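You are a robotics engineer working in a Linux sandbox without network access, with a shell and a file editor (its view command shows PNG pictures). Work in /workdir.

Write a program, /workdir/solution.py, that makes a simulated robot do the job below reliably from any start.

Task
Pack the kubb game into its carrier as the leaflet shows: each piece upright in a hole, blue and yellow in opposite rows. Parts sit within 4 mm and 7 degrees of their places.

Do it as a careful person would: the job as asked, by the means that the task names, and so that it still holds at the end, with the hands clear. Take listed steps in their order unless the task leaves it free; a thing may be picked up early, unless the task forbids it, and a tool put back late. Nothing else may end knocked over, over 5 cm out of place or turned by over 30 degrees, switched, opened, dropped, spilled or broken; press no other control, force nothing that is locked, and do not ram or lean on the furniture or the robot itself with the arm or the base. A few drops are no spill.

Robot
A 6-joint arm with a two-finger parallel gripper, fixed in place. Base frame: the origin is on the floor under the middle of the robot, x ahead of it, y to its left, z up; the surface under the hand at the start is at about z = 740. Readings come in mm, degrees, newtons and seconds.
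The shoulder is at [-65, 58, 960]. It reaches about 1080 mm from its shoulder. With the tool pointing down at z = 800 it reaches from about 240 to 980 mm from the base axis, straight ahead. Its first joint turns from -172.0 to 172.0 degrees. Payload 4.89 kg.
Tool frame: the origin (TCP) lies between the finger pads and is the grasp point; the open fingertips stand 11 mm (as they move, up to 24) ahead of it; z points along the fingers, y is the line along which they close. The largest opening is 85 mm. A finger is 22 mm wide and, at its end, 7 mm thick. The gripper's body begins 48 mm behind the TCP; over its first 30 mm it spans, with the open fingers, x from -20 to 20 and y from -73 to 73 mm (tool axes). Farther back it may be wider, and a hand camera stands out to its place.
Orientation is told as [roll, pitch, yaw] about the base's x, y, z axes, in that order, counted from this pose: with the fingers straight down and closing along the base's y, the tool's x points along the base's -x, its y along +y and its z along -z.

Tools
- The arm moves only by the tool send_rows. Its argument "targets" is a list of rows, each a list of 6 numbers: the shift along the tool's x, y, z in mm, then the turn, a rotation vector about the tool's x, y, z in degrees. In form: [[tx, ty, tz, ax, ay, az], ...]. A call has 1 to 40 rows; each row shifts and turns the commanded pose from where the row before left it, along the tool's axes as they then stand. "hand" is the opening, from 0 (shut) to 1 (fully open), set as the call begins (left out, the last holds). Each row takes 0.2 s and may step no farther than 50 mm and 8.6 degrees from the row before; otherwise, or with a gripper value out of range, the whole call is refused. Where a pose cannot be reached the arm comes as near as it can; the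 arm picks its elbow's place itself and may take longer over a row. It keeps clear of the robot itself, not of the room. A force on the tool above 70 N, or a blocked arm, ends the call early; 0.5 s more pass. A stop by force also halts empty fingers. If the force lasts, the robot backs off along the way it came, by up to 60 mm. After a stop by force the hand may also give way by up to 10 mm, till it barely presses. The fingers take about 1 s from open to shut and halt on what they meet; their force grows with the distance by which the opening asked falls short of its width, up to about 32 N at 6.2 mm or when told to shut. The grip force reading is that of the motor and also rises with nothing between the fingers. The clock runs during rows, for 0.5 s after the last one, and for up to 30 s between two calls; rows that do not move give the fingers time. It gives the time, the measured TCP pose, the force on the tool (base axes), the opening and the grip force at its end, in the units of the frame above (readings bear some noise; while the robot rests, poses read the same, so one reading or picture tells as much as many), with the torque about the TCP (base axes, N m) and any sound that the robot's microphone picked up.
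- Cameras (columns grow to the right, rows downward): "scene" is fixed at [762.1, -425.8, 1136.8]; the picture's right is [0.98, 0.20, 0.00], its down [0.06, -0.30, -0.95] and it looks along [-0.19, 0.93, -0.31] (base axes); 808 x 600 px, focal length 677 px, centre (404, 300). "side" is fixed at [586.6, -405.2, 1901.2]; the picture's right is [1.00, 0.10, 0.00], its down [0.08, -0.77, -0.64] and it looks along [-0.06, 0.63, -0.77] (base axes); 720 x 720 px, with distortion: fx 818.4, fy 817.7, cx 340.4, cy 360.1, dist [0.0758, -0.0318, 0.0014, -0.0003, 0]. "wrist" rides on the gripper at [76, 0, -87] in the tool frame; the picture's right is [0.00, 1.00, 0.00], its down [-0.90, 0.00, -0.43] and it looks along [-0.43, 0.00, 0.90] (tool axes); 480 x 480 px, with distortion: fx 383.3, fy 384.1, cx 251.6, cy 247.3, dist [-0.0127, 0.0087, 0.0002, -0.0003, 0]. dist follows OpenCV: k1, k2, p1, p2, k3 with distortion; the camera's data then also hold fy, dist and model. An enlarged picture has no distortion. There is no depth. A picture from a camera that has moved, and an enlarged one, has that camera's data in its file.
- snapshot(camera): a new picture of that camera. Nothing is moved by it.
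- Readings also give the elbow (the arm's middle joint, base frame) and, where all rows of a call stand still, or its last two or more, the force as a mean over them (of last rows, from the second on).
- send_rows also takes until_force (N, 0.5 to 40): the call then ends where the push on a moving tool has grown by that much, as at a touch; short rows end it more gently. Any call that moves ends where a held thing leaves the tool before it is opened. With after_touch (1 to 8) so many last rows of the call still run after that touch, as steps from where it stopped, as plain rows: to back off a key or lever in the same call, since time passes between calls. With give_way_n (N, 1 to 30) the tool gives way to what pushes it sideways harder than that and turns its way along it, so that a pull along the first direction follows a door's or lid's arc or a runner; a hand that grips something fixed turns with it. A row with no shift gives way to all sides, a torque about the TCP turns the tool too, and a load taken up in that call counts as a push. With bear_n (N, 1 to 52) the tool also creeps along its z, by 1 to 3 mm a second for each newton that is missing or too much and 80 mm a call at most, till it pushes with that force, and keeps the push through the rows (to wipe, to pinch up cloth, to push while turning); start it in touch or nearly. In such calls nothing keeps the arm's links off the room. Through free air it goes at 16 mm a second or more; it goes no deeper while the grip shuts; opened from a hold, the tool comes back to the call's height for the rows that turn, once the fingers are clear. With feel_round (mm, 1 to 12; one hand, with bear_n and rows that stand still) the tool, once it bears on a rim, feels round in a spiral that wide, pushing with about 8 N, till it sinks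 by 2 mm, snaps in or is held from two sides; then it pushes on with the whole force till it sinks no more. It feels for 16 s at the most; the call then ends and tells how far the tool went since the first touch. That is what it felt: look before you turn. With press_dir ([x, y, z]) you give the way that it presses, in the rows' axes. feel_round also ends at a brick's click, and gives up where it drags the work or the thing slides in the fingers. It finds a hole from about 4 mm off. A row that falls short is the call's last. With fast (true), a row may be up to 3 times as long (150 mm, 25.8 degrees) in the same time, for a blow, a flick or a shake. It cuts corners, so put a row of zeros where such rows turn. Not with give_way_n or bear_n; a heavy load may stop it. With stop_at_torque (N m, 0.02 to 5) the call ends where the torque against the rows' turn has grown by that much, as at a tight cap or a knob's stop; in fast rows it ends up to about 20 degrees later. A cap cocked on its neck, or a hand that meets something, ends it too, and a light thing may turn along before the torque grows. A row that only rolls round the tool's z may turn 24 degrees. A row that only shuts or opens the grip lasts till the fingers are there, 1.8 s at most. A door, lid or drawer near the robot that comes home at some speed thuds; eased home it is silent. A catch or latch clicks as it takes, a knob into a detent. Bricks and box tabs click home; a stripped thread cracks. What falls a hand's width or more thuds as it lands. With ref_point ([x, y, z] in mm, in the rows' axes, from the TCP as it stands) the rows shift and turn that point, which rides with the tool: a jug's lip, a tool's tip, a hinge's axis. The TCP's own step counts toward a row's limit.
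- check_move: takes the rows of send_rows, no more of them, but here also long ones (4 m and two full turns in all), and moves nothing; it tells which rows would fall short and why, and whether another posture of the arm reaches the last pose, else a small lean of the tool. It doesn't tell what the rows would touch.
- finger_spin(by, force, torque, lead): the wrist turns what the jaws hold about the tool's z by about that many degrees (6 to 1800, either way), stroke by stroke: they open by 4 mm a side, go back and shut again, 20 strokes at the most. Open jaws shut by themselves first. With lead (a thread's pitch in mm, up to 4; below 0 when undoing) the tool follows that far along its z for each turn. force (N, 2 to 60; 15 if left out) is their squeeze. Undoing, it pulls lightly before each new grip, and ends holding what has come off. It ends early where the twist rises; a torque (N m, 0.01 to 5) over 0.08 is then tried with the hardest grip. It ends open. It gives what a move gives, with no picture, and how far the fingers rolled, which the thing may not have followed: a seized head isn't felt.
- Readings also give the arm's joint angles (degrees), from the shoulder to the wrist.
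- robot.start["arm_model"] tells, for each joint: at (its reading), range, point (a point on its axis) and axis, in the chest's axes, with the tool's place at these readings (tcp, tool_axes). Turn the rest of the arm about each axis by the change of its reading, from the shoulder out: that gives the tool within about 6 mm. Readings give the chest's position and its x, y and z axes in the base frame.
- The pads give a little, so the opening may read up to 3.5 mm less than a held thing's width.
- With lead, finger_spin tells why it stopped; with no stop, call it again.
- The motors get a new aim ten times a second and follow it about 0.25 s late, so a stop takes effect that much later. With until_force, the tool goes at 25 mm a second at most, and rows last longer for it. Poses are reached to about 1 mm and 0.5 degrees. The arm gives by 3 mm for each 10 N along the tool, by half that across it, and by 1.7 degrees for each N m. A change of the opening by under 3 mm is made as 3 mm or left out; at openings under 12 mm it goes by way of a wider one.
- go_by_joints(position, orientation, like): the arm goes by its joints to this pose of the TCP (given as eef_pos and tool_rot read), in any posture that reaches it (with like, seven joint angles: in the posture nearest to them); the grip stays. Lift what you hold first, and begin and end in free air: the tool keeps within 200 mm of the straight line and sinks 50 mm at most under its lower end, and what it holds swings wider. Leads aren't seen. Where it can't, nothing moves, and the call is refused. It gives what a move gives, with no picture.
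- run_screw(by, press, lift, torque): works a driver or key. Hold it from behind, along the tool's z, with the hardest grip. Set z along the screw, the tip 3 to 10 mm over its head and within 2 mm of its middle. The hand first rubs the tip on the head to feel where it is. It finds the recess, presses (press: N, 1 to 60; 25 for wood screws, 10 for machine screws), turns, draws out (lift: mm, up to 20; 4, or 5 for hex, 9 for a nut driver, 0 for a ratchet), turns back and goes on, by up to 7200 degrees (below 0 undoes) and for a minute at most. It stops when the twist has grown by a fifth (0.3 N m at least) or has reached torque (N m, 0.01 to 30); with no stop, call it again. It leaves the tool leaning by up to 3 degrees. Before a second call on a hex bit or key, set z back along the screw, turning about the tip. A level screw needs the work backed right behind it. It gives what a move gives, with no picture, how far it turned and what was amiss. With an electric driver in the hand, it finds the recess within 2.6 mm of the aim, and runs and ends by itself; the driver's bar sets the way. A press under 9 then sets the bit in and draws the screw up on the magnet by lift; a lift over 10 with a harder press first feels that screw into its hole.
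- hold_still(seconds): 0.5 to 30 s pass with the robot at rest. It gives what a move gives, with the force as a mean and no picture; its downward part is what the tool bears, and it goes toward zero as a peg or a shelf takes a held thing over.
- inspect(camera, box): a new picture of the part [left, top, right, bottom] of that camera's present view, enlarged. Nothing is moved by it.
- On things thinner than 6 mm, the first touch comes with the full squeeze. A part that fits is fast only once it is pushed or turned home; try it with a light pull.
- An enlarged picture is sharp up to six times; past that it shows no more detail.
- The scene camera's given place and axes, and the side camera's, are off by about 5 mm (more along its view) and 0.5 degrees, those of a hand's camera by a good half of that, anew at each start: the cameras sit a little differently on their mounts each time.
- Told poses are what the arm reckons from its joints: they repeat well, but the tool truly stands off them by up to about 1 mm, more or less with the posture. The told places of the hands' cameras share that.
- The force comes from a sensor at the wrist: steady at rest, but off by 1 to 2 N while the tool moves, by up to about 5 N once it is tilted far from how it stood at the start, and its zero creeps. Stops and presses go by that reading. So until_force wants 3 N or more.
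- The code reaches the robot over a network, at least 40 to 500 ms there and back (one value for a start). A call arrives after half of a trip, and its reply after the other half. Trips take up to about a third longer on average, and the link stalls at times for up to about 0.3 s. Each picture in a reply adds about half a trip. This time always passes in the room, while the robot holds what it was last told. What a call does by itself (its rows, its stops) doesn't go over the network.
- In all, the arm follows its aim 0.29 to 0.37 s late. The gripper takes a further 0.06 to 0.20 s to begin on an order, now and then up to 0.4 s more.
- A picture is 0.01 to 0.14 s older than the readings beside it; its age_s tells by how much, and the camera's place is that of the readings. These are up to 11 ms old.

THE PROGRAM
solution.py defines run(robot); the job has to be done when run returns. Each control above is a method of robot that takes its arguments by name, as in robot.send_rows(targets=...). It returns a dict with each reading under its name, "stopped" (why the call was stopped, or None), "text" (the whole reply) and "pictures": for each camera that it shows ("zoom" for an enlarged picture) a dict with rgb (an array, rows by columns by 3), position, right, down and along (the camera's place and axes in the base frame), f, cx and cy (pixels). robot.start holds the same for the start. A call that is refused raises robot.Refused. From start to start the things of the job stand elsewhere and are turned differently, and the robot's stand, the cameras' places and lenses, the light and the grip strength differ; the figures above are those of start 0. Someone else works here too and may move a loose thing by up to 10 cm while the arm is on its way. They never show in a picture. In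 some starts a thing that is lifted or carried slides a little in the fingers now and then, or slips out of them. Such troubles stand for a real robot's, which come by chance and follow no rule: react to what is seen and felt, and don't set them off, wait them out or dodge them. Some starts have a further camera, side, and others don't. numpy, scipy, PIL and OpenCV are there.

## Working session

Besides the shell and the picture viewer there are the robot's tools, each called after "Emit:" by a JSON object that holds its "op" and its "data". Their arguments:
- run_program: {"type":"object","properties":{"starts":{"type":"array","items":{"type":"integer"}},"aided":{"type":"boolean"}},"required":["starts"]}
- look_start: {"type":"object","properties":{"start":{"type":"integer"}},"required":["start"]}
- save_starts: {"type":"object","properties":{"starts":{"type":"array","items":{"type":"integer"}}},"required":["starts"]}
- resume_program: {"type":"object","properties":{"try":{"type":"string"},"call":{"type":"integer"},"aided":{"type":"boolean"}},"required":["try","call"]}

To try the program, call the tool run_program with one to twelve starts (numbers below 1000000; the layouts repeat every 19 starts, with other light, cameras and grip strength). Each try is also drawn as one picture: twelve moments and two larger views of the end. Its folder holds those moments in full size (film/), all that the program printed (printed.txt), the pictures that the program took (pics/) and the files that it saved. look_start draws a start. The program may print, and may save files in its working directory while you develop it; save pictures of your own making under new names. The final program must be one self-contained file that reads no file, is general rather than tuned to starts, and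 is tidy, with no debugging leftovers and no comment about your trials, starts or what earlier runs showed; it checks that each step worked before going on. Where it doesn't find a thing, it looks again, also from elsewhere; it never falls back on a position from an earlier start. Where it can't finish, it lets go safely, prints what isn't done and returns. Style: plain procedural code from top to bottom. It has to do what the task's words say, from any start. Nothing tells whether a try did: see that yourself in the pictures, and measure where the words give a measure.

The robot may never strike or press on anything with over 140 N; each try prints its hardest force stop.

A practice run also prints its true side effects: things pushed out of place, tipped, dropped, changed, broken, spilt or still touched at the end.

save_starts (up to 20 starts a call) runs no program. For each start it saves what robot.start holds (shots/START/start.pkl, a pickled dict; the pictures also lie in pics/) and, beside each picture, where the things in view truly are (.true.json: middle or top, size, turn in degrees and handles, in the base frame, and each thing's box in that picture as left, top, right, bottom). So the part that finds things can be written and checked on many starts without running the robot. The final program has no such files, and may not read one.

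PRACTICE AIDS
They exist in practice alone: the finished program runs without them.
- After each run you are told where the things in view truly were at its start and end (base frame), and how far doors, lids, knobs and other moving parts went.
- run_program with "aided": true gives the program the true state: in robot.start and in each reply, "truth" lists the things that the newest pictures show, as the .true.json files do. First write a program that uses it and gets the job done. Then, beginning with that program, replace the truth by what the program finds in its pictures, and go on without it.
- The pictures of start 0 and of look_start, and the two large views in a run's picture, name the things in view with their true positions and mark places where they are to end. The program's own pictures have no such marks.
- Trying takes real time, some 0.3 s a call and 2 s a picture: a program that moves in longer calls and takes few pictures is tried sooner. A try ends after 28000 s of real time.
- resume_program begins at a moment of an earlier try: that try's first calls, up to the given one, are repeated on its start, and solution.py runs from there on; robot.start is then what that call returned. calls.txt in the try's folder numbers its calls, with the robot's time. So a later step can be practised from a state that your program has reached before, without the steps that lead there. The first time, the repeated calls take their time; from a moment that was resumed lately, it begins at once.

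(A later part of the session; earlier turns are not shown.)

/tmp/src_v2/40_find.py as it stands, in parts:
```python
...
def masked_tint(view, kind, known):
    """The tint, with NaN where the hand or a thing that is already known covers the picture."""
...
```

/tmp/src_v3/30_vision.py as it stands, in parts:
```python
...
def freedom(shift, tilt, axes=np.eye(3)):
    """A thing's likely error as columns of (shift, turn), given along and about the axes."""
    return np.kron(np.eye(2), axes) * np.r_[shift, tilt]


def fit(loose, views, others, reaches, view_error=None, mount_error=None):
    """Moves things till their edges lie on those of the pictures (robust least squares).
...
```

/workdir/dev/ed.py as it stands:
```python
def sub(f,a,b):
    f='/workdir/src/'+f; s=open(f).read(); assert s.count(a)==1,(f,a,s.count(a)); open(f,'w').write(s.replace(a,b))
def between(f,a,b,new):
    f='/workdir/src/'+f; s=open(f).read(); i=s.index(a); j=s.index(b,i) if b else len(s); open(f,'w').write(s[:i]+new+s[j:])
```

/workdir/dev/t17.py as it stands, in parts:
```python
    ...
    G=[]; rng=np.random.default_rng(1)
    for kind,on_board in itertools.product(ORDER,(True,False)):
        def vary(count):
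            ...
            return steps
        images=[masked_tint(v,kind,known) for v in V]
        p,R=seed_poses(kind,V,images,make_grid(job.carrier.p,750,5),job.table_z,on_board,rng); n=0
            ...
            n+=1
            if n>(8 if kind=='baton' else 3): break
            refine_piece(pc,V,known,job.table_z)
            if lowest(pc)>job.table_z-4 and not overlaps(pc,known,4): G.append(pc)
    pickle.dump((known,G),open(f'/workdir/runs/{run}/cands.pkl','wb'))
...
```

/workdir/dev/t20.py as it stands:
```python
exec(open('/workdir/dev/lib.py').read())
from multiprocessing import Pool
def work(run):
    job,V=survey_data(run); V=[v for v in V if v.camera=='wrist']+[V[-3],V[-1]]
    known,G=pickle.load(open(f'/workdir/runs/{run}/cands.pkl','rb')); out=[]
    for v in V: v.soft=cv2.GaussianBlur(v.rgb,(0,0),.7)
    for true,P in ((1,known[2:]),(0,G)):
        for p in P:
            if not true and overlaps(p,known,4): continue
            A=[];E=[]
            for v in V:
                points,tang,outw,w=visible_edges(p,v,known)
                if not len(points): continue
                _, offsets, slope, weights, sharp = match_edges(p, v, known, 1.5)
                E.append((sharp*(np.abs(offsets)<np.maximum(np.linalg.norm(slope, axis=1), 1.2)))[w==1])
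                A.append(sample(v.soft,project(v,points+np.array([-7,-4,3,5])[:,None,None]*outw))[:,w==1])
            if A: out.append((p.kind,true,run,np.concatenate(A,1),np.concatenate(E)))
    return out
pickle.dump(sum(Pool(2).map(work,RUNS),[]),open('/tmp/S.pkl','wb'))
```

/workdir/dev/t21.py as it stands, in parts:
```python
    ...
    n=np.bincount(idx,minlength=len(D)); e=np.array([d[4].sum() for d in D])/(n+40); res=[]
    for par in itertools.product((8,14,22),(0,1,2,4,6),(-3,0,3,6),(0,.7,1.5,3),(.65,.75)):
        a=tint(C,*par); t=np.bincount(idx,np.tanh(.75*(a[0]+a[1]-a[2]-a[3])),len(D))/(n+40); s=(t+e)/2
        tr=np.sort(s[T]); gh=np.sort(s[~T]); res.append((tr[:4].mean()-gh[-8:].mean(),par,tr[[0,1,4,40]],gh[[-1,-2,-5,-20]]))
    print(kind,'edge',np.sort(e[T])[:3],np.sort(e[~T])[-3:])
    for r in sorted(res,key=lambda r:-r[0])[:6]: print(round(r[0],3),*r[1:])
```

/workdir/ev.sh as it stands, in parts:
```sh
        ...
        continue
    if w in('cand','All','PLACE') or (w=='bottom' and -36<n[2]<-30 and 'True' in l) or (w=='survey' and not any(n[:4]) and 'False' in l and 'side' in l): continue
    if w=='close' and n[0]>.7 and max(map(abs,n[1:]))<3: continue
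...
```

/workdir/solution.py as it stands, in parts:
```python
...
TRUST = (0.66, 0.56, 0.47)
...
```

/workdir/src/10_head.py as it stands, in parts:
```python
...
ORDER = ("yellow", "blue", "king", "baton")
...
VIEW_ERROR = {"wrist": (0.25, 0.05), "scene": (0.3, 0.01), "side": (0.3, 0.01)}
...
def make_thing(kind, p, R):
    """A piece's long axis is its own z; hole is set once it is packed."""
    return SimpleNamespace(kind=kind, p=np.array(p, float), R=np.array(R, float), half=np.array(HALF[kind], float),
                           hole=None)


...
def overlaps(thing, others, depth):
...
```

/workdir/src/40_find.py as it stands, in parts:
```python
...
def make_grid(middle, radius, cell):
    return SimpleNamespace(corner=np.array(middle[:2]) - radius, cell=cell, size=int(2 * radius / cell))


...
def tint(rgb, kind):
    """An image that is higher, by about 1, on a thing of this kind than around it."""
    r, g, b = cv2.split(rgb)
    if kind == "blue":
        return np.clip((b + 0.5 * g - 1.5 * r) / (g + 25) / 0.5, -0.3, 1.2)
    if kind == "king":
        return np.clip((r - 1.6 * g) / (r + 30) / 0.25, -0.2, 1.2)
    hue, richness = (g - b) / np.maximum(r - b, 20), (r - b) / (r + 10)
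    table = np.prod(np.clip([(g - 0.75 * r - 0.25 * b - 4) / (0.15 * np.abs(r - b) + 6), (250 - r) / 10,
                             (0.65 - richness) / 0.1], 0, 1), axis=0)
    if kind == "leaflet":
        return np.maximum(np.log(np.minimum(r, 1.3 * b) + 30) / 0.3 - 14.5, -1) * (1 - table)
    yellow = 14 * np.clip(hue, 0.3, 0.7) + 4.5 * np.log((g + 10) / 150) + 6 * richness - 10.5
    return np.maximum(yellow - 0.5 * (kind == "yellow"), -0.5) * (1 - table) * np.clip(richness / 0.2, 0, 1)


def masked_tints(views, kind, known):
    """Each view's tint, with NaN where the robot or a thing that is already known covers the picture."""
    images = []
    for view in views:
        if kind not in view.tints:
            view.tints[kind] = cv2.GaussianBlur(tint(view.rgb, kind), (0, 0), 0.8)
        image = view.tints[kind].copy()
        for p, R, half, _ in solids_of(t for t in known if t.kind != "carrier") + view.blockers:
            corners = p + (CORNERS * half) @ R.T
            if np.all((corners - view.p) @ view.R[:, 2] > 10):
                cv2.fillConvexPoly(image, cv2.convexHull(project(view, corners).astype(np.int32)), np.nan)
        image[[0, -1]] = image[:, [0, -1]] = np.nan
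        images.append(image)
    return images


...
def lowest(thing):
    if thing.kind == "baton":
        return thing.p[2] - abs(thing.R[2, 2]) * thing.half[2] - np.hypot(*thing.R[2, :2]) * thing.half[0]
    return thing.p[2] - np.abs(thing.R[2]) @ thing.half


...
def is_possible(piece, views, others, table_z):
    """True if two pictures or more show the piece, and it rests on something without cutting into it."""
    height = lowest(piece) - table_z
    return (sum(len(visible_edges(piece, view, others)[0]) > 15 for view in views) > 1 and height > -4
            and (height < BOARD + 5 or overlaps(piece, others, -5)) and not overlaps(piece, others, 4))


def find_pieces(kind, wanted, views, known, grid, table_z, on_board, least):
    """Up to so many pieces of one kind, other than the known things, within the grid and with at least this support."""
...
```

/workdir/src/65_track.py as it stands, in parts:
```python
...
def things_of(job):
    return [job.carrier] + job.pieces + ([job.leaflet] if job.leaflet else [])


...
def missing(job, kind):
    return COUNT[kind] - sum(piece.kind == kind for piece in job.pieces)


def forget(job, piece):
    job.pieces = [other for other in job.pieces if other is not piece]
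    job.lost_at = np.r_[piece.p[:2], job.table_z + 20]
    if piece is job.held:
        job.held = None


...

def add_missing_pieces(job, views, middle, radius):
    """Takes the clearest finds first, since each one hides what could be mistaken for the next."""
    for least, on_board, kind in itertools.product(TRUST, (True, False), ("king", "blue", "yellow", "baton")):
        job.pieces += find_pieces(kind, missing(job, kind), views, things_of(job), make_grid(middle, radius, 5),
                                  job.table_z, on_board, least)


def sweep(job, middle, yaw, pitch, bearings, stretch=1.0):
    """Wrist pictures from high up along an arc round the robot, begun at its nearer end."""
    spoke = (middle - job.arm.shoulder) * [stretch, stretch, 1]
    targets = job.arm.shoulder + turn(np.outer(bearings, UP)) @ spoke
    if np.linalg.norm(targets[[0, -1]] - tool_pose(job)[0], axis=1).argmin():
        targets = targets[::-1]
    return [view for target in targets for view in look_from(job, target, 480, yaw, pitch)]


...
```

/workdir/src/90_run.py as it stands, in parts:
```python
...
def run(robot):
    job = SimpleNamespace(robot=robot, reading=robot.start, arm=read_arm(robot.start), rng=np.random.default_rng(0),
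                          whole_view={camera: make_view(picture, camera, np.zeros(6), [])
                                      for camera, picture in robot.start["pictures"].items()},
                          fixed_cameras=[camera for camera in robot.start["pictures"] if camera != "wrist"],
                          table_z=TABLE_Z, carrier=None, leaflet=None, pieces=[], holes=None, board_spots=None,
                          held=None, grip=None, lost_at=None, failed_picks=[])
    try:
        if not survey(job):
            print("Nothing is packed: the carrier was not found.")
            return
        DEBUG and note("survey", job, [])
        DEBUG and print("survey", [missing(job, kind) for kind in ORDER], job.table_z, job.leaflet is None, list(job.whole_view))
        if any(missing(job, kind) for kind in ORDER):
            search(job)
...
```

View /workdir/pics/a.jpg

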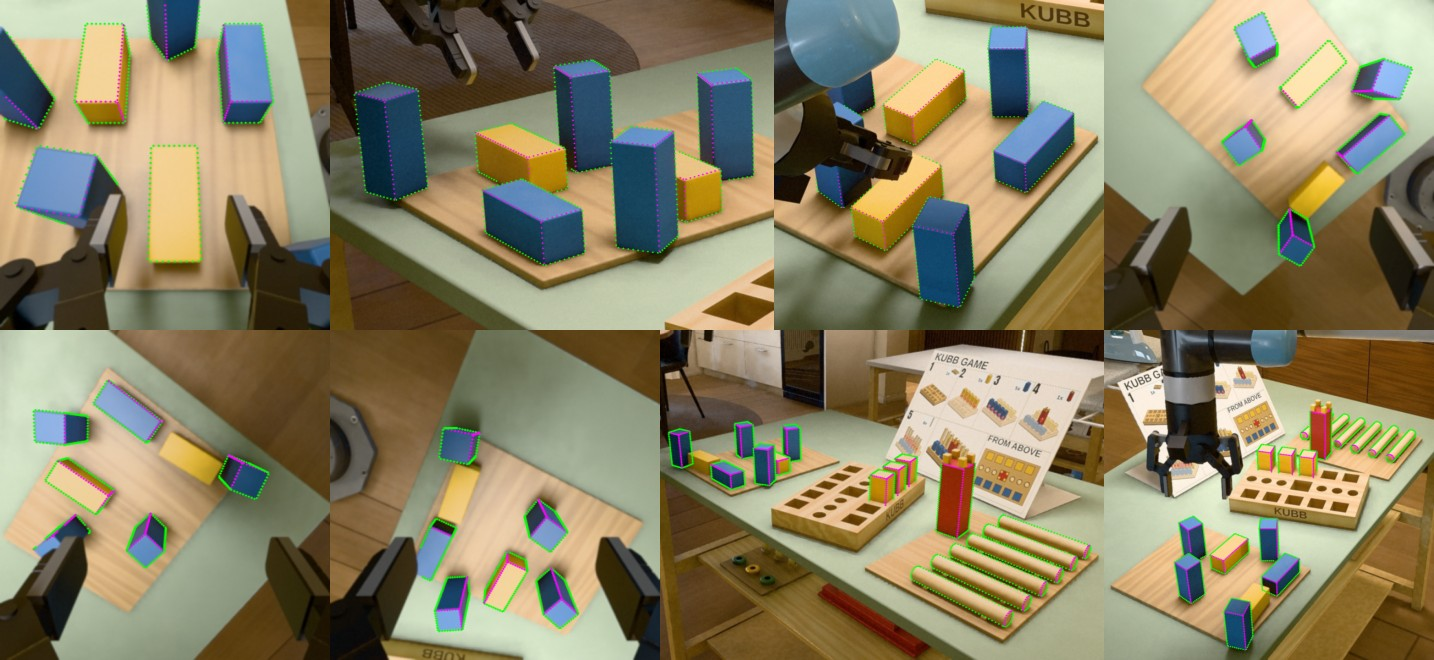

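```bash
cd /workdir && : > dev/x.py && python - <<'EOF'
s=open('dev/t17.py').read()
s=s.replace("images=[masked_tint(v,kind,known) for v in V]","images=masked_tints(V,kind,known)").replace("itertools.product(ORDER,","itertools.product(('yellow','baton'),").replace("if lowest(pc)>job.table_z-4 and not overlaps(pc,known,4):","if is_possible(pc,V,known,job.table_z):").replace("(8 if kind=='baton' else 3)","(20 if kind=='baton' else 8)")
open('dev/t17.py','w').write(s)
s=open('dev/t20.py').read()
s=s.replace("for true,P in ((1,known[2:]),(0,G)):","""SH=[]
    for t in known[-6:]:
        for d in(-12,12):
            c=make_thing('baton',t.p+d*t.R[:,1],t.R); c.src=t; fit([(c,freedom((3,3,.1),(.05,.05,1)))],V,[k for k in known if k is not t],(3,2,1.5),VIEW_ERROR)
            if abs((c.p-t.p)@t.R[:,1])>5: SH.append(c)
    K0=known
    for true,P in ((1,known[2:]),(0,G),(2,SH)):""").replace("            A=[];E=[]","            A=[];E=[]; known=[k for k in K0 if k is not getattr(p,'src',None)]")
open('dev/t20.py','w').write(s)
s=open('dev/t21.py').read()
s=s.replace("gh=np.sort(s[~T]); res.append((tr[:4].mean()-gh[-8:].mean(),par,tr[[0,1,4,40]],gh[[-1,-2,-5,-20]]))","K=np.array([d[1] for d in D]); gh=np.sort(s[K==0]); sh=np.sort(np.r_[s[K==2],[0]*20]); res.append((tr[:4].mean()-gh[-8:].mean()*.6-.4*sh[-8:].mean(),par,tr[[0,1,4,40]],gh[[-1,-2,-5,-20]],sh[[-1,-5]]))")
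s=s.replace("itertools.product((8,14,22),(0,1,2,4,6),(-3,0,3,6),(0,.7,1.5,3),(.65,.75))","[(14,4.5,6,.2,.7)]+list(itertools.product((6,14,22,30),(2,4,6,9),(-2,0,2,4,6),(-.5,.2,1,2),(.7,)))").replace("for r in sorted(res,key=lambda r:-r[0])[:6]","for r in res[:1]+sorted(res,key=lambda r:-r[0])[:6]")
open('dev/t21.py','w').write(s)
EOF
export OMP_NUM_THREADS=1; (python dev/t17.py 0 & python dev/t17.py 1; wait) >/dev/null; python dev/t20.py; python dev/t21.py
```

```text
yellow edge [0.66 0.66 0.69] [0.41 0.41 0.42]
0.492 (14, 4.5, 6, 0.2, 0.7) [0.62 0.69 0.73 0.8 ] [0.34 0.34 0.32 0.28] [0. 0.]
0.552 (14, 2, 6, 2, 0.7) [0.71 0.71 0.74 0.84] [0.32 0.29 0.27 0.23] [0. 0.]
0.548 (14, 2, 4, 2, 0.7) [0.71 0.72 0.74 0.83] [0.32 0.3  0.29 0.25] [0. 0.]
0.534 (22, 2, 6, 2, 0.7) [0.7  0.71 0.74 0.84] [0.32 0.31 0.3  0.25] [0. 0.]
0.532 (22, 2, 4, 2, 0.7) [0.71 0.71 0.73 0.83] [0.33 0.33 0.3  0.26] [0. 0.]
0.532 (6, 2, 6, 2, 0.7) [0.63 0.71 0.75 0.84] [0.32 0.28 0.27 0.22] [0. 0.]
0.532 (14, 4, 6, 2, 0.7) [0.69 0.71 0.74 0.82] [0.34 0.31 0.31 0.28] [0. 0.]
baton edge [0.52 0.53 0.54] [0.47 0.55 0.57]
0.154 (14, 4.5, 6, 0.2, 0.7) [0.5  0.54 0.59 0.72] [0.4  0.39 0.38 0.34] [0.44 0.39]
0.16 (6, 2, 2, 0.2, 0.7) [0.48 0.5  0.54 0.67] [0.37 0.35 0.34 0.3 ] [0.38 0.34]
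0.158 (22, 2, 0, 1, 0.7) [0.47 0.54 0.58 0.71] [0.46 0.4  0.39 0.34] [0.48 0.34]
0.157 (14, 2, 2, 1, 0.7) [0.48 0.52 0.58 0.71] [0.45 0.39 0.37 0.31] [0.46 0.35]
0.155 (22, 4, 2, 1, 0.7) [0.46 0.58 0.6  0.73] [0.45 0.4  0.38 0.35] [0.5  0.41]
0.154 (14, 4.5, 6, 0.2, 0.7) [0.5  0.54 0.59 0.72] [0.4  0.39 0.38 0.34] [0.44 0.39]
0.154 (30, 4, 0, 2, 0.7) [0.47 0.58 0.61 0.72] [0.46 0.41 0.38 0.34] [0.51 0.42]
```

```bash
cd /workdir && python - <<'EOF'
exec(open('/workdir/dev/ed.py').read())
between('40_find.py','    yellow = 14 * np.clip','def masked_tints','''    light = np.log((g + 10) / 150)
    yellow = 14 * np.clip(hue, 0.3, 0.7) + 6 * richness + (2 * light - 8.9 if kind == "yellow" else 4.5 * light - 10.5)
    return np.maximum(yellow, -0.5) * (1 - table) * np.clip(richness / 0.2, 0, 1)


''')
between('65_track.py','def add_missing_pieces','def sweep','''def add_missing_pieces(job, views, middle, radius):
    """Takes the clearest finds first. A faint one doesn't count where pieces have come to nothing again and again."""
    phantoms = [t for t in job.forgotten if sum(np.linalg.norm(t.p - other.p) < 15 for other in job.forgotten) > 2]
    for least, on_board, kind in itertools.product(TRUST, (True, False), ("king", "blue", "yellow", "baton")):
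        known = things_of(job) + (phantoms if least < TRUST[0] else [])
        job.pieces += find_pieces(kind, missing(job, kind), views, known, make_grid(middle, radius, 5), job.table_z,
                                  on_board, least)


''')
sub('65_track.py','''    job.lost_at = np.r_[piece.p[:2], job.table_z + 20]
''','''    job.forgotten.append(piece)
    job.lost_at = np.r_[piece.p[:2], job.table_z + 20]
''')
sub('90_run.py','failed_picks=[])','forgotten=[], failed_picks=[])')
EOF
cat > dev/noside.py <<'EOF'
_run2 = run
def run(robot):
    robot.start["pictures"].pop("side", None)
    _run2(robot)
EOF
export OMP_NUM_THREADS=1; python dev/t22.py noside | cut -c1-70; sh mk.sh; cat dev/noside.py >> solution.py; sed -i "s/ and 'side' in l//" ev.sh
```

```text
multiprocessing.pool.RemoteTraceback: 
"""
Traceback (most recent call last):
  File "/workdir/dev/t22.py", line 8, in work
    add_missing_pieces(job,V,job.carrier.p,750); s=judge(run,job.pieces); t1=time.time()
    ~~~~~~~~~~~~~~~~~~^^^^^^^^^^^^^^^^^^^^^^^^^
  File "/workdir/src/65_track.py", line 84, in add_missing_pieces
    phantoms = [t for t in job.forgotten if sum(np.linalg.norm(t.p - other.p) < 15 for other in job.forgotten) > 2]
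                           ^^^^^^^^^^^^^
AttributeError: 'types.SimpleNamespace' object has no attribute 'forgotten'
"""

The above exception was the direct cause of the following exception:

Traceback (most recent call last):
  File "/workdir/dev/t22.py", line 15, in <module>
    for r in Pool(2).imap(work,RUNS): print(r,flush=True)
             ~~~~~~~~~~~~^^^^^^^^^^^
AttributeError: 'types.SimpleNamespace' object has no attribute 'forgotten'
```

Emit:
{"op": "run_program", "data": {"starts": [190,192,193,195,197,200,201,202]}}

```text
start 190: the program ran to its end; ended at 833 s after 421 calls; force stops 0; side effects: none; picture: runs/015_start190/film.png
truly, at the start (base frame, mm): kubb carrier middle [563.0, 559.0, 760.0], turned -125.0 degrees; kubb block middle [281.0, 638.0, 766.0], turned 11.0 degrees; kubb block middle [294.0, 816.0, 790.0], turned -57.0 degrees; kubb block middle [424.0, 766.0, 790.0], turned -54.0 degrees; kubb block middle [199.0, 730.0, 790.0], turned -51.0 degrees; kubb block middle [329.0, 681.0, 790.0], turned -48.0 degrees; kubb block middle [348.0, 837.0, 790.0], turned 50.0 degrees; kubb block middle [472.0, 809.0, 766.0], turned 11.0 degrees; kubb block middle [246.0, 773.0, 766.0], turned 11.0 degrees; kubb block middle [377.0, 723.0, 766.0], turned 11.0 degrees; kubb block middle [357.0, 911.0, 790.0], turned 118.0 degrees; throwing baton middle [732.0, 174.0, 760.0], turned -134.0 degrees; throwing baton middle [768.0, 212.0, 760.0], turned -134.0 degrees; throwing baton middle [804.0, 249.0, 760.0], turned -134.0 degrees; throwing baton middle [840.0, 286.0, 760.0], turned -134.0 degrees; throwing baton middle [876.0, 324.0, 760.0], turned -134.0 degrees
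truly, at the end (base frame, mm): kubb carrier middle [563.0, 559.0, 760.0], turned -125.0 degrees; kubb block middle [449.0, 506.0, 790.0], turned 55.0 degrees; kubb block middle [510.0, 596.0, 790.0], turned -34.0 degrees; kubb block middle [479.0, 551.0, 790.0], turned -124.0 degrees; kubb block middle [541.0, 640.0, 790.0], turned -35.0 degrees; kubb block middle [571.0, 684.0, 790.0], turned -35.0 degrees; kubb block middle [678.0, 612.0, 790.0], turned -125.0 degrees; kubb block middle [616.0, 522.0, 790.0], turned 55.0 degrees; kubb block middle [554.0, 434.0, 790.0], turned 55.0 degrees; kubb block middle [585.0, 478.0, 790.0], turned 56.0 degrees; kubb block middle [646.0, 566.0, 790.0], turned 145.0 degrees; throwing baton middle [634.0, 662.0, 828.0], turned 25.0 degrees; throwing baton middle [612.0, 631.0, 828.0], turned 41.0 degrees; throwing baton middle [591.0, 600.0, 828.0], turned 56.0 degrees; throwing baton middle [513.0, 486.0, 828.0], turned 40.0 degrees; throwing baton middle [491.0, 455.0, 828.0], turned 40.0 degrees
calls 421 cpu 100 [421] All pieces stand in their holes.

start 192: the program ran to its end; ended at 839 s after 418 calls; force stops 0; side effects: none; picture: runs/015_start192/film.png
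truly, at the start (base frame, mm): kubb carrier middle [414.0, 548.0, 760.0], turned -42.0 degrees; kubb block middle [106.0, 595.0, 766.0], turned -13.0 degrees; kubb block middle [75.0, 800.0, 790.0], turned -175.0 degrees; kubb block middle [245.0, 728.0, 790.0], turned -52.0 degrees; kubb block middle [-19.0, 683.0, 790.0], turned 42.0 degrees; kubb block middle [153.0, 639.0, 790.0], turned -46.0 degrees; kubb block middle [196.0, 781.0, 790.0], turned -111.0 degrees; kubb block middle [291.0, 772.0, 766.0], turned -13.0 degrees; kubb block middle [67.0, 728.0, 766.0], turned -13.0 degrees; kubb block middle [199.0, 683.0, 766.0], turned -13.0 degrees; kubb block middle [169.0, 868.0, 790.0], turned -155.0 degrees; throwing baton middle [526.0, 152.0, 760.0], turned -141.0 degrees; throwing baton middle [567.0, 184.0, 760.0], turned -141.0 degrees; throwing baton middle [607.0, 216.0, 760.0], turned -141.0 degrees; throwing baton middle [648.0, 249.0, 760.0], turned -141.0 degrees; throwing baton middle [689.0, 281.0, 760.0], turned -141.0 degrees
truly, at the end (base frame, mm): kubb carrier middle [414.0, 548.0, 760.0], turned -42.0 degrees; kubb block middle [452.0, 428.0, 790.0], turned 138.0 degrees; kubb block middle [371.0, 500.0, 790.0], turned 48.0 degrees; kubb block middle [412.0, 464.0, 790.0], turned 138.0 degrees; kubb block middle [290.0, 572.0, 790.0], turned 48.0 degrees; kubb block middle [331.0, 537.0, 790.0], turned 48.0 degrees; kubb block middle [417.0, 631.0, 790.0], turned -132.0 degrees; kubb block middle [498.0, 560.0, 790.0], turned 139.0 degrees; kubb block middle [537.0, 525.0, 790.0], turned 138.0 degrees; kubb block middle [456.0, 596.0, 790.0], turned 138.0 degrees; kubb block middle [376.0, 668.0, 790.0], turned 138.0 degrees;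 throwing baton middle [320.0, 632.0, 828.0], turned 34.0 degrees; throwing baton middle [349.0, 607.0, 828.0], turned 154.0 degrees; throwing baton middle [377.0, 581.0, 828.0], turned 138.0 degrees; throwing baton middle [451.0, 515.0, 828.0], turned 153.0 degrees; throwing baton middle [481.0, 490.0, 828.0], turned 153.0 degrees
calls 418 cpu 118 [418] All pieces stand in their holes.

start 193: the program ran to its end; ended at 814 s after 400 calls; force stops 0; side effects: none; picture: runs/015_start193/film.png
truly, at the start (base frame, mm): kubb carrier middle [542.0, 551.0, 760.0], turned -155.0 degrees; kubb block middle [251.0, 651.0, 766.0], turned -38.0 degrees; kubb block middle [347.0, 822.0, 790.0], turned -78.0 degrees; kubb block middle [265.0, 834.0, 790.0], turned -161.0 degrees; kubb block middle [153.0, 732.0, 790.0], turned -177.0 degrees; kubb block middle [322.0, 655.0, 790.0], turned -67.0 degrees; kubb block middle [304.0, 884.0, 790.0], turned -106.0 degrees; kubb block middle [447.0, 816.0, 766.0], turned -38.0 degrees; kubb block middle [220.0, 787.0, 766.0], turned -38.0 degrees; kubb block middle [349.0, 733.0, 766.0], turned -38.0 degrees; kubb block middle [381.0, 925.0, 790.0], turned -69.0 degrees; throwing baton middle [693.0, 210.0, 760.0], turned -135.0 degrees; throwing baton middle [730.0, 246.0, 760.0], turned -135.0 degrees; throwing baton middle [767.0, 283.0, 760.0], turned -135.0 degrees; throwing baton middle [804.0, 319.0, 760.0], turned -135.0 degrees; throwing baton middle [841.0, 355.0, 760.0], turned -135.0 degrees
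truly, at the end (base frame, mm): kubb carrier middle [542.0, 551.0, 760.0], turned -155.0 degrees; kubb block middle [472.0, 448.0, 790.0], turned 25.0 degrees; kubb block middle [521.0, 471.0, 790.0], turned -155.0 degrees; kubb block middle [569.0, 493.0, 790.0], turned -155.0 degrees; kubb block middle [668.0, 540.0, 790.0], turned 115.0 degrees; kubb block middle [619.0, 516.0, 790.0], turned -65.0 degrees; kubb block middle [565.0, 632.0, 790.0], turned -155.0 degrees; kubb block middle [515.0, 608.0, 790.0], turned 25.0 degrees; kubb block middle [467.0, 587.0, 790.0], turned 25.0 degrees; kubb block middle [417.0, 563.0, 790.0], turned 25.0 degrees; kubb block middle [613.0, 654.0, 790.0], turned -65.0 degrees; throwing baton middle [656.0, 604.0, 828.0], turned 55.0 degrees; throwing baton middle [622.0, 589.0, 828.0], turned 25.0 degrees; throwing baton middle [588.0, 572.0, 828.0], turned 25.0 degrees; throwing baton middle [462.0, 513.0, 828.0], turned 41.0 degrees; throwing baton middle [428.0, 497.0, 828.0], turned 40.0 degrees
calls 400 cpu 99 [400] All pieces stand in their holes.

start 195: the program ran to its end; ended at 730 s after 401 calls; force stops 0; side effects: none; picture: runs/015_start195/film.png
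truly, at the start (base frame, mm): kubb carrier middle [512.0, 605.0, 760.0], turned -141.0 degrees; kubb block middle [211.0, 698.0, 766.0], turned 68.0 degrees; kubb block middle [201.0, 905.0, 790.0], turned -143.0 degrees; kubb block middle [136.0, 767.0, 790.0], turned -62.0 degrees; kubb block middle [294.0, 714.0, 790.0], turned 24.0 degrees; kubb block middle [319.0, 863.0, 790.0], turned 48.0 degrees; kubb block middle [241.0, 742.0, 790.0], turned 27.0 degrees; kubb block middle [406.0, 863.0, 766.0], turned 68.0 degrees; kubb block middle [180.0, 834.0, 766.0], turned 68.0 degrees; kubb block middle [308.0, 780.0, 766.0], turned 68.0 degrees; kubb block middle [281.0, 942.0, 790.0], turned -154.0 degrees; throwing baton middle [637.0, 289.0, 760.0], turned -136.0 degrees; throwing baton middle [674.0, 325.0, 760.0], turned -136.0 degrees; throwing baton middle [712.0, 361.0, 760.0], turned -136.0 degrees; throwing baton middle [749.0, 397.0, 760.0], turned -136.0 degrees; throwing baton middle [787.0, 433.0, 760.0], turned -136.0 degrees
truly, at the end (base frame, mm): kubb carrier middle [512.0, 605.0, 760.0], turned -141.0 degrees; kubb block middle [468.0, 487.0, 790.0], turned 39.0 degrees; kubb block middle [510.0, 522.0, 790.0], turned -141.0 degrees; kubb block middle [594.0, 589.0, 790.0], turned -141.0 degrees; kubb block middle [635.0, 623.0, 790.0], turned 39.0 degrees; kubb block middle [552.0, 555.0, 790.0], turned 39.0 degrees; kubb block middle [556.0, 723.0, 790.0], turned 129.0 degrees; kubb block middle [472.0, 654.0, 790.0], turned 39.0 degrees; kubb block middle [429.0, 621.0, 790.0], turned 39.0 degrees; kubb block middle [388.0, 587.0, 790.0], turned 39.0 degrees; kubb block middle [514.0, 688.0, 790.0], turned -141.0 degrees; throwing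 baton middle [610.0, 685.0, 828.0], turned 9.0 degrees; throwing baton middle [580.0, 659.0, 828.0], turned 24.0 degrees; throwing baton middle [550.0, 636.0, 828.0], turned 39.0 degrees; throwing baton middle [443.0, 550.0, 828.0], turned 23.0 degrees; throwing baton middle [414.0, 525.0, 828.0], turned 24.0 degrees
calls 401 cpu 100 [401] All pieces stand in their holes.

start 197: the program ran to its end; ended at 847 s after 424 calls; force stops 0; side effects: none; picture: runs/015_start197/film.png
truly, at the start (base frame, mm): kubb carrier middle [488.0, 488.0, 760.0], turned -45.0 degrees; kubb block middle [201.0, 552.0, 766.0], turned 149.0 degrees; kubb block middle [199.0, 780.0, 790.0], turned -148.0 degrees; kubb block middle [336.0, 676.0, 790.0], turned -34.0 degrees; kubb block middle [136.0, 610.0, 790.0], turned 32.0 degrees; kubb block middle [291.0, 565.0, 790.0], turned -174.0 degrees; kubb block middle [288.0, 747.0, 790.0], turned 39.0 degrees; kubb block middle [382.0, 734.0, 766.0], turned 149.0 degrees; kubb block middle [158.0, 685.0, 766.0], turned 149.0 degrees; kubb block middle [291.0, 643.0, 766.0], turned 149.0 degrees; kubb block middle [256.0, 850.0, 790.0], turned -118.0 degrees; throwing baton middle [633.0, 125.0, 760.0], turned -138.0 degrees; throwing baton middle [671.0, 160.0, 760.0], turned -138.0 degrees; throwing baton middle [710.0, 195.0, 760.0], turned -138.0 degrees; throwing baton middle [749.0, 230.0, 760.0], turned -138.0 degrees; throwing baton middle [787.0, 265.0, 760.0], turned -138.0 degrees
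truly, at the end (base frame, mm): kubb carrier middle [488.0, 488.0, 760.0], turned -45.0 degrees; kubb block middle [520.0, 366.0, 790.0], turned -135.0 degrees; kubb block middle [480.0, 405.0, 790.0], turned 135.0 degrees; kubb block middle [367.0, 519.0, 790.0], turned 45.0 degrees; kubb block middle [404.0, 482.0, 790.0], turned -45.0 degrees; kubb block middle [443.0, 443.0, 790.0], turned 45.0 degrees; kubb block middle [456.0, 610.0, 790.0], turned -45.0 degrees; kubb block middle [572.0, 496.0, 790.0], turned -45.0 degrees; kubb block middle [534.0, 533.0, 790.0], turned 135.0 degrees; kubb block middle [609.0, 457.0, 790.0], turned 45.0 degrees; kubb block middle [495.0, 573.0, 790.0], turned -45.0 degrees; throwing baton middle [398.0, 577.0, 828.0], turned 75.0 degrees; throwing baton middle [425.0, 550.0, 828.0], turned 120.0 degrees; throwing baton middle [453.0, 524.0, 828.0], turned 135.0 degrees; throwing baton middle [550.0, 425.0, 828.0], turned 120.0 degrees; throwing baton middle [577.0, 398.0, 828.0], turned 120.0 degrees
calls 424 cpu 105 [424] All pieces stand in their holes.

start 200: the program ran to its end; ended at 731 s after 399 calls; force stops 0; side effects: none; picture: runs/015_start200/film.png
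truly, at the start (base frame, mm): kubb carrier middle [468.0, 487.0, 760.0], turned -45.0 degrees; kubb block middle [195.0, 552.0, 766.0], turned -123.0 degrees; kubb block middle [295.0, 771.0, 790.0], turned 26.0 degrees; kubb block middle [346.0, 657.0, 790.0], turned -152.0 degrees; kubb block middle [67.0, 666.0, 790.0], turned -73.0 degrees; kubb block middle [219.0, 814.0, 790.0], turned -123.0 degrees; kubb block middle [280.0, 560.0, 790.0], turned -142.0 degrees; kubb block middle [379.0, 731.0, 766.0], turned -123.0 degrees; kubb block middle [155.0, 685.0, 766.0], turned -123.0 degrees; kubb block middle [287.0, 641.0, 766.0], turned -123.0 degrees; kubb block middle [271.0, 852.0, 790.0], turned 153.0 degrees; throwing baton middle [673.0, 113.0, 760.0], turned -125.0 degrees; throwing baton middle [703.0, 156.0, 760.0], turned -125.0 degrees; throwing baton middle [734.0, 198.0, 760.0], turned -125.0 degrees; throwing baton middle [764.0, 240.0, 760.0], turned -125.0 degrees; throwing baton middle [794.0, 283.0, 760.0], turned -125.0 degrees
truly, at the end (base frame, mm): 
calls 399 cpu 107 [399] All pieces stand in their holes.

start 201: the program ran to its end; ended at 1035 s after 495 calls; force stops 0; side effects: none; picture: runs/015_start201/film.png
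truly, at the start (base frame, mm): kubb carrier middle [371.0, 498.0, 760.0], turned 39.0 degrees; kubb block middle [97.0, 580.0, 766.0], turned 163.0 degrees; kubb block middle [123.0, 643.0, 790.0], turned 146.0 degrees; kubb block middle [230.0, 718.0, 790.0], turned -50.0 degrees; kubb block middle [67.0, 793.0, 790.0], turned 101.0 degrees; kubb block middle [182.0, 598.0, 790.0], turned -14.0 degrees; kubb block middle [152.0, 787.0, 790.0], turned -126.0 degrees; kubb block middle [274.0, 765.0, 766.0], turned 163.0 degrees; kubb block middle [52.0, 712.0, 766.0], turned 163.0 degrees; kubb block middle [186.0, 672.0, 766.0], turned 163.0 degrees; kubb block middle [163.0, 873.0, 790.0], turned -73.0 degrees; throwing baton middle [514.0, 173.0, 760.0], turned -139.0 degrees; throwing baton middle [554.0, 208.0, 760.0], turned -139.0 degrees; throwing baton middle [593.0, 242.0, 760.0], turned -139.0 degrees; throwing baton middle [632.0, 276.0, 760.0], turned -139.0 degrees; throwing baton middle [671.0, 310.0, 760.0], turned -139.0 degrees
truly, at the end (base frame, mm): kubb carrier middle [371.0, 498.0, 760.0], turned 39.0 degrees; kubb block middle [326.0, 380.0, 790.0], turned 39.0 degrees; kubb block middle [496.0, 516.0, 790.0], turned 129.0 degrees; kubb block middle [369.0, 414.0, 790.0], turned -52.0 degrees; kubb block middle [411.0, 447.0, 790.0], turned 39.0 degrees; kubb block middle [453.0, 482.0, 790.0], turned 39.0 degrees; kubb block middle [416.0, 616.0, 790.0], turned -142.0 degrees; kubb block middle [331.0, 548.0, 790.0], turned 38.0 degrees; kubb block middle [290.0, 515.0, 790.0], turned 38.0 degrees; kubb block middle [248.0, 481.0, 790.0], turned 38.0 degrees; kubb block middle [374.0, 581.0, 790.0], turned -141.0 degrees; throwing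 baton middle [410.0, 529.0, 828.0], turned 39.0 degrees; throwing baton middle [333.0, 467.0, 828.0], turned 53.0 degrees; throwing baton middle [441.0, 553.0, 828.0], turned 53.0 degrees; throwing baton middle [273.0, 420.0, 828.0], turned 54.0 degrees; throwing baton middle [302.0, 443.0, 828.0], turned 53.0 degrees
calls 495 cpu 144 [495] All pieces stand in their holes.

start 202: the program ran to its end; ended at 788 s after 403 calls; force stops 0; side effects: none; picture: runs/015_start202/film.png
truly, at the start (base frame, mm): kubb carrier middle [424.0, 579.0, 760.0], turned -47.0 degrees; kubb block middle [114.0, 663.0, 766.0], turned 144.0 degrees; kubb block middle [133.0, 840.0, 790.0], turned -59.0 degrees; kubb block middle [248.0, 815.0, 790.0], turned 130.0 degrees; kubb block middle [37.0, 721.0, 790.0], turned -102.0 degrees; kubb block middle [151.0, 741.0, 790.0], turned -140.0 degrees; kubb block middle [213.0, 855.0, 790.0], turned 127.0 degrees; kubb block middle [310.0, 827.0, 766.0], turned 144.0 degrees; kubb block middle [84.0, 799.0, 766.0], turned 144.0 degrees; kubb block middle [212.0, 745.0, 766.0], turned 144.0 degrees; kubb block middle [258.0, 899.0, 790.0], turned 136.0 degrees; throwing baton middle [592.0, 189.0, 760.0], turned -129.0 degrees; throwing baton middle [625.0, 229.0, 760.0], turned -129.0 degrees; throwing baton middle [658.0, 269.0, 760.0], turned -129.0 degrees; throwing baton middle [690.0, 309.0, 760.0], turned -129.0 degrees; throwing baton middle [723.0, 350.0, 760.0], turned -129.0 degrees
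truly, at the end (base frame, mm): 
calls 403 cpu 123 [403] All pieces stand in their holes.
```

```bash
cd /workdir && sh ev.sh 015 | head -150; wc -l src/*.py; cat mk.sh; cat ev.sh
```

```text
== 015_start190
[34] yellow [347. 837. 791.] (108, -64)  SLIP [41] 3:
[195] blue [423. 766. 791.] (0, 64) 1 1  SLIP [202] 3:
== 015_start192
[148] blue [244. 728. 790.] (108, 64) 1  SLIP [155] 3:
== 015_start193
== 015_start195
== 015_start197
[136] blue [337. 677. 791.] (108, 64) 1 1 287.4
   [152] bottom [ 0.6 -0.2 -20.4] True
[219] blue [202. 553. 766.] (-108, 64) 2 SLIP [227] 12:
[236] blue [348. 426. 758.] (-108, 64) 1 SLIP [244] 7:
[336] baton [710. 195. 760.] (50, 0) 4 3 664.4
   [339] carrier 0.69 91.0
== 015_start200
== 015_start201
[139] yellow [186. 672. 766.] (-108, 64) SLIP [146] 3:
[300] baton [711. 344. 760.] (126, 0) 3 2 589.2
   [303] doubt baton [554. 207. 765.] 0.45 62
[403] baton [632. 275. 760.] (-126, 0) 2 2 792.5
   [411] !! None {'out of reach, approached as far as the arm can': "row 18 (row 18: the arm would meet the robot's body; short by 9.0 mm and 2.0 degrees
   [414] !! None {'out of reach, approached as far as the arm can': "row 1 (row 1: the arm would meet the robot's body; short by 20.0 mm and 1.0 degrees)
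   [415] !! None {'out of reach, approached as far as the arm can': "row 1 (row 1: the arm would meet the robot's body; short by 4.0 mm and 0.0 degrees)"
   [418] !! None {'out of reach, approached as far as the arm can': "row 1 (row 1: the arm would meet the robot's body; short by 19.0 mm and 0.0 degrees)
   [419] !! None {'out of reach, approached as far as the arm can': "row 1 (row 1: the arm would meet the robot's body; short by 40.0 mm and 0.0 degrees)
   [422] bottom [-34.2 -72. 145.9] False
   [426] !! None {'out of reach, approached as far as the arm can': "row 1 (row 1: the arm would meet the robot's body; short by 19.0 mm and 0.0 degrees)
   [427] !! None {'out of reach, approached as far as the arm can': "row 1 (row 1: the arm would meet the robot's body; short by 40.0 mm and 0.0 degrees)
   [430] bottom [-33.8 -72.5 137.2] False
   [434] !! None {'out of reach, approached as far as the arm can': "row 1 (row 1: the arm would meet the robot's body; short by 18.0 mm and 0.0 degrees)
   [435] !! None {'out of reach, approached as far as the arm can': "row 1 (row 1: the arm would meet the robot's body; short by 41.0 mm and 0.0 degrees)
   [438] bottom [-34.1 -73.1 130.5] False
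   [442] !! None {'out of reach, approached as far as the arm can': "row 1 (row 1: the arm would meet the robot's body; short by 19.0 mm and 0.0 degrees)
   [443] !! None {'out of reach, approached as far as the arm can': "row 1 (row 1: the arm would meet the robot's body; short by 39.0 mm and 0.0 degrees)
   [446] bottom [-34. -73.6 123.5] False
   [450] !! None {'out of reach, approached as far as the arm can': "row 1 (row 1: the arm would meet the robot's body; short by 19.0 mm and 0.0 degrees)
   [451] !! None {'out of reach, approached as far as the arm can': "row 1 (row 1: the arm would meet the robot's body; short by 41.0 mm and 0.0 degrees)
   [454] bottom [-34. -73.8 117.9] False
   [458] !! None {'out of reach, approached as far as the arm can': "row 1 (row 1: the arm would meet the robot's body; short by 18.0 mm and 0.0 degrees)
   [459] !! None {'out of reach, approached as far as the arm can': "row 1 (row 1: the arm would meet the robot's body; short by 40.0 mm and 0.0 degrees)
   [462] bottom [-34.5 -74. 112.2] False
   [469] FAILED None 38.4
[469] baton [634. 274. 761.] (-126, 0) 2 2 984.2
   [472] doubt baton [634. 274. 761.] 0.47 161
   [477] !! None {'out of reach, approached as far as the arm can': "row 15 (row 15: the arm would meet the robot's body; short by 17.0 mm and 5.0 degree
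   [480] !! None {'out of reach, approached as far as the arm can': "row 1 (row 1: the arm would meet the robot's body; short by 13.0 mm and 4.0 degrees)
== 015_start202
  174 src/10_head.py
   68 src/20_arm.py
  221 src/30_vision.py
  332 src/40_find.py
  239 src/50_plan.py
   91 src/60_robot.py
  193 src/65_track.py
  139 src/70_act.py
   64 src/90_run.py
 1521 total
cat /workdir/src/*.py /workdir/dev/tail.py > /workdir/solution.py; python -m pyflakes /workdir/solution.py 2>/dev/null; python -m py_compile /workdir/solution.py
# unusual events in the logs of a run
for d in /workdir/runs/$1_start$2*; do echo "== ${d##*/}"; python - $d <<'PY'
import re,sys
last=prev=''
for l in open(sys.argv[1]+'/log.txt'):
    l=re.sub(r' +',' ',l.rstrip()).replace('-0. ','0 ').replace(' 0. ',' 0 ')
    n=[float(x) for x in re.findall(r'-?\d+\.?\d*',l)][1:]
    w=l.split()[1] if len(l.split())>1 else ''
    if w in('yellow','blue','king','baton'):
        last=l
        continue
    if w in('cand','All','PLACE') or (w=='bottom' and -36<n[2]<-30 and 'True' in l) or (w=='survey' and not any(n[:4]) and 'False' in l): continue
    if w=='close' and n[0]>.7 and max(map(abs,n[1:]))<3: continue
    if w=='in' and max(map(abs,n[:6]))<7 and max(map(abs,n[6:9]))<1.5 and min([a for a,b in zip(n[9::2],n[10::2]) if b>20]+[1])>.65: continue
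    if w=='packed' and n[0]>.7 and n[2]<2.5 and n[3]<3: continue
    if w=='final' and min(n)>.7: continue
    if w=='cal' and n[0]>.75 and 'True' in l: continue
    if w=='search' and not any(n[1:]) and n[0]==300: continue
    if w=='carrier' and 'again' not in l and (n[0]>.75 or n[1]<60): continue
    if w=='FAILED' and prev=='!!': continue
    prev=w
    if 'left the tool' in l: print(last[:40],'SLIP',l.split()[0],l.split()[5]); last=''; continue
    if last: print(last); last=''
    print('  ',l[:150])
PY
done
```

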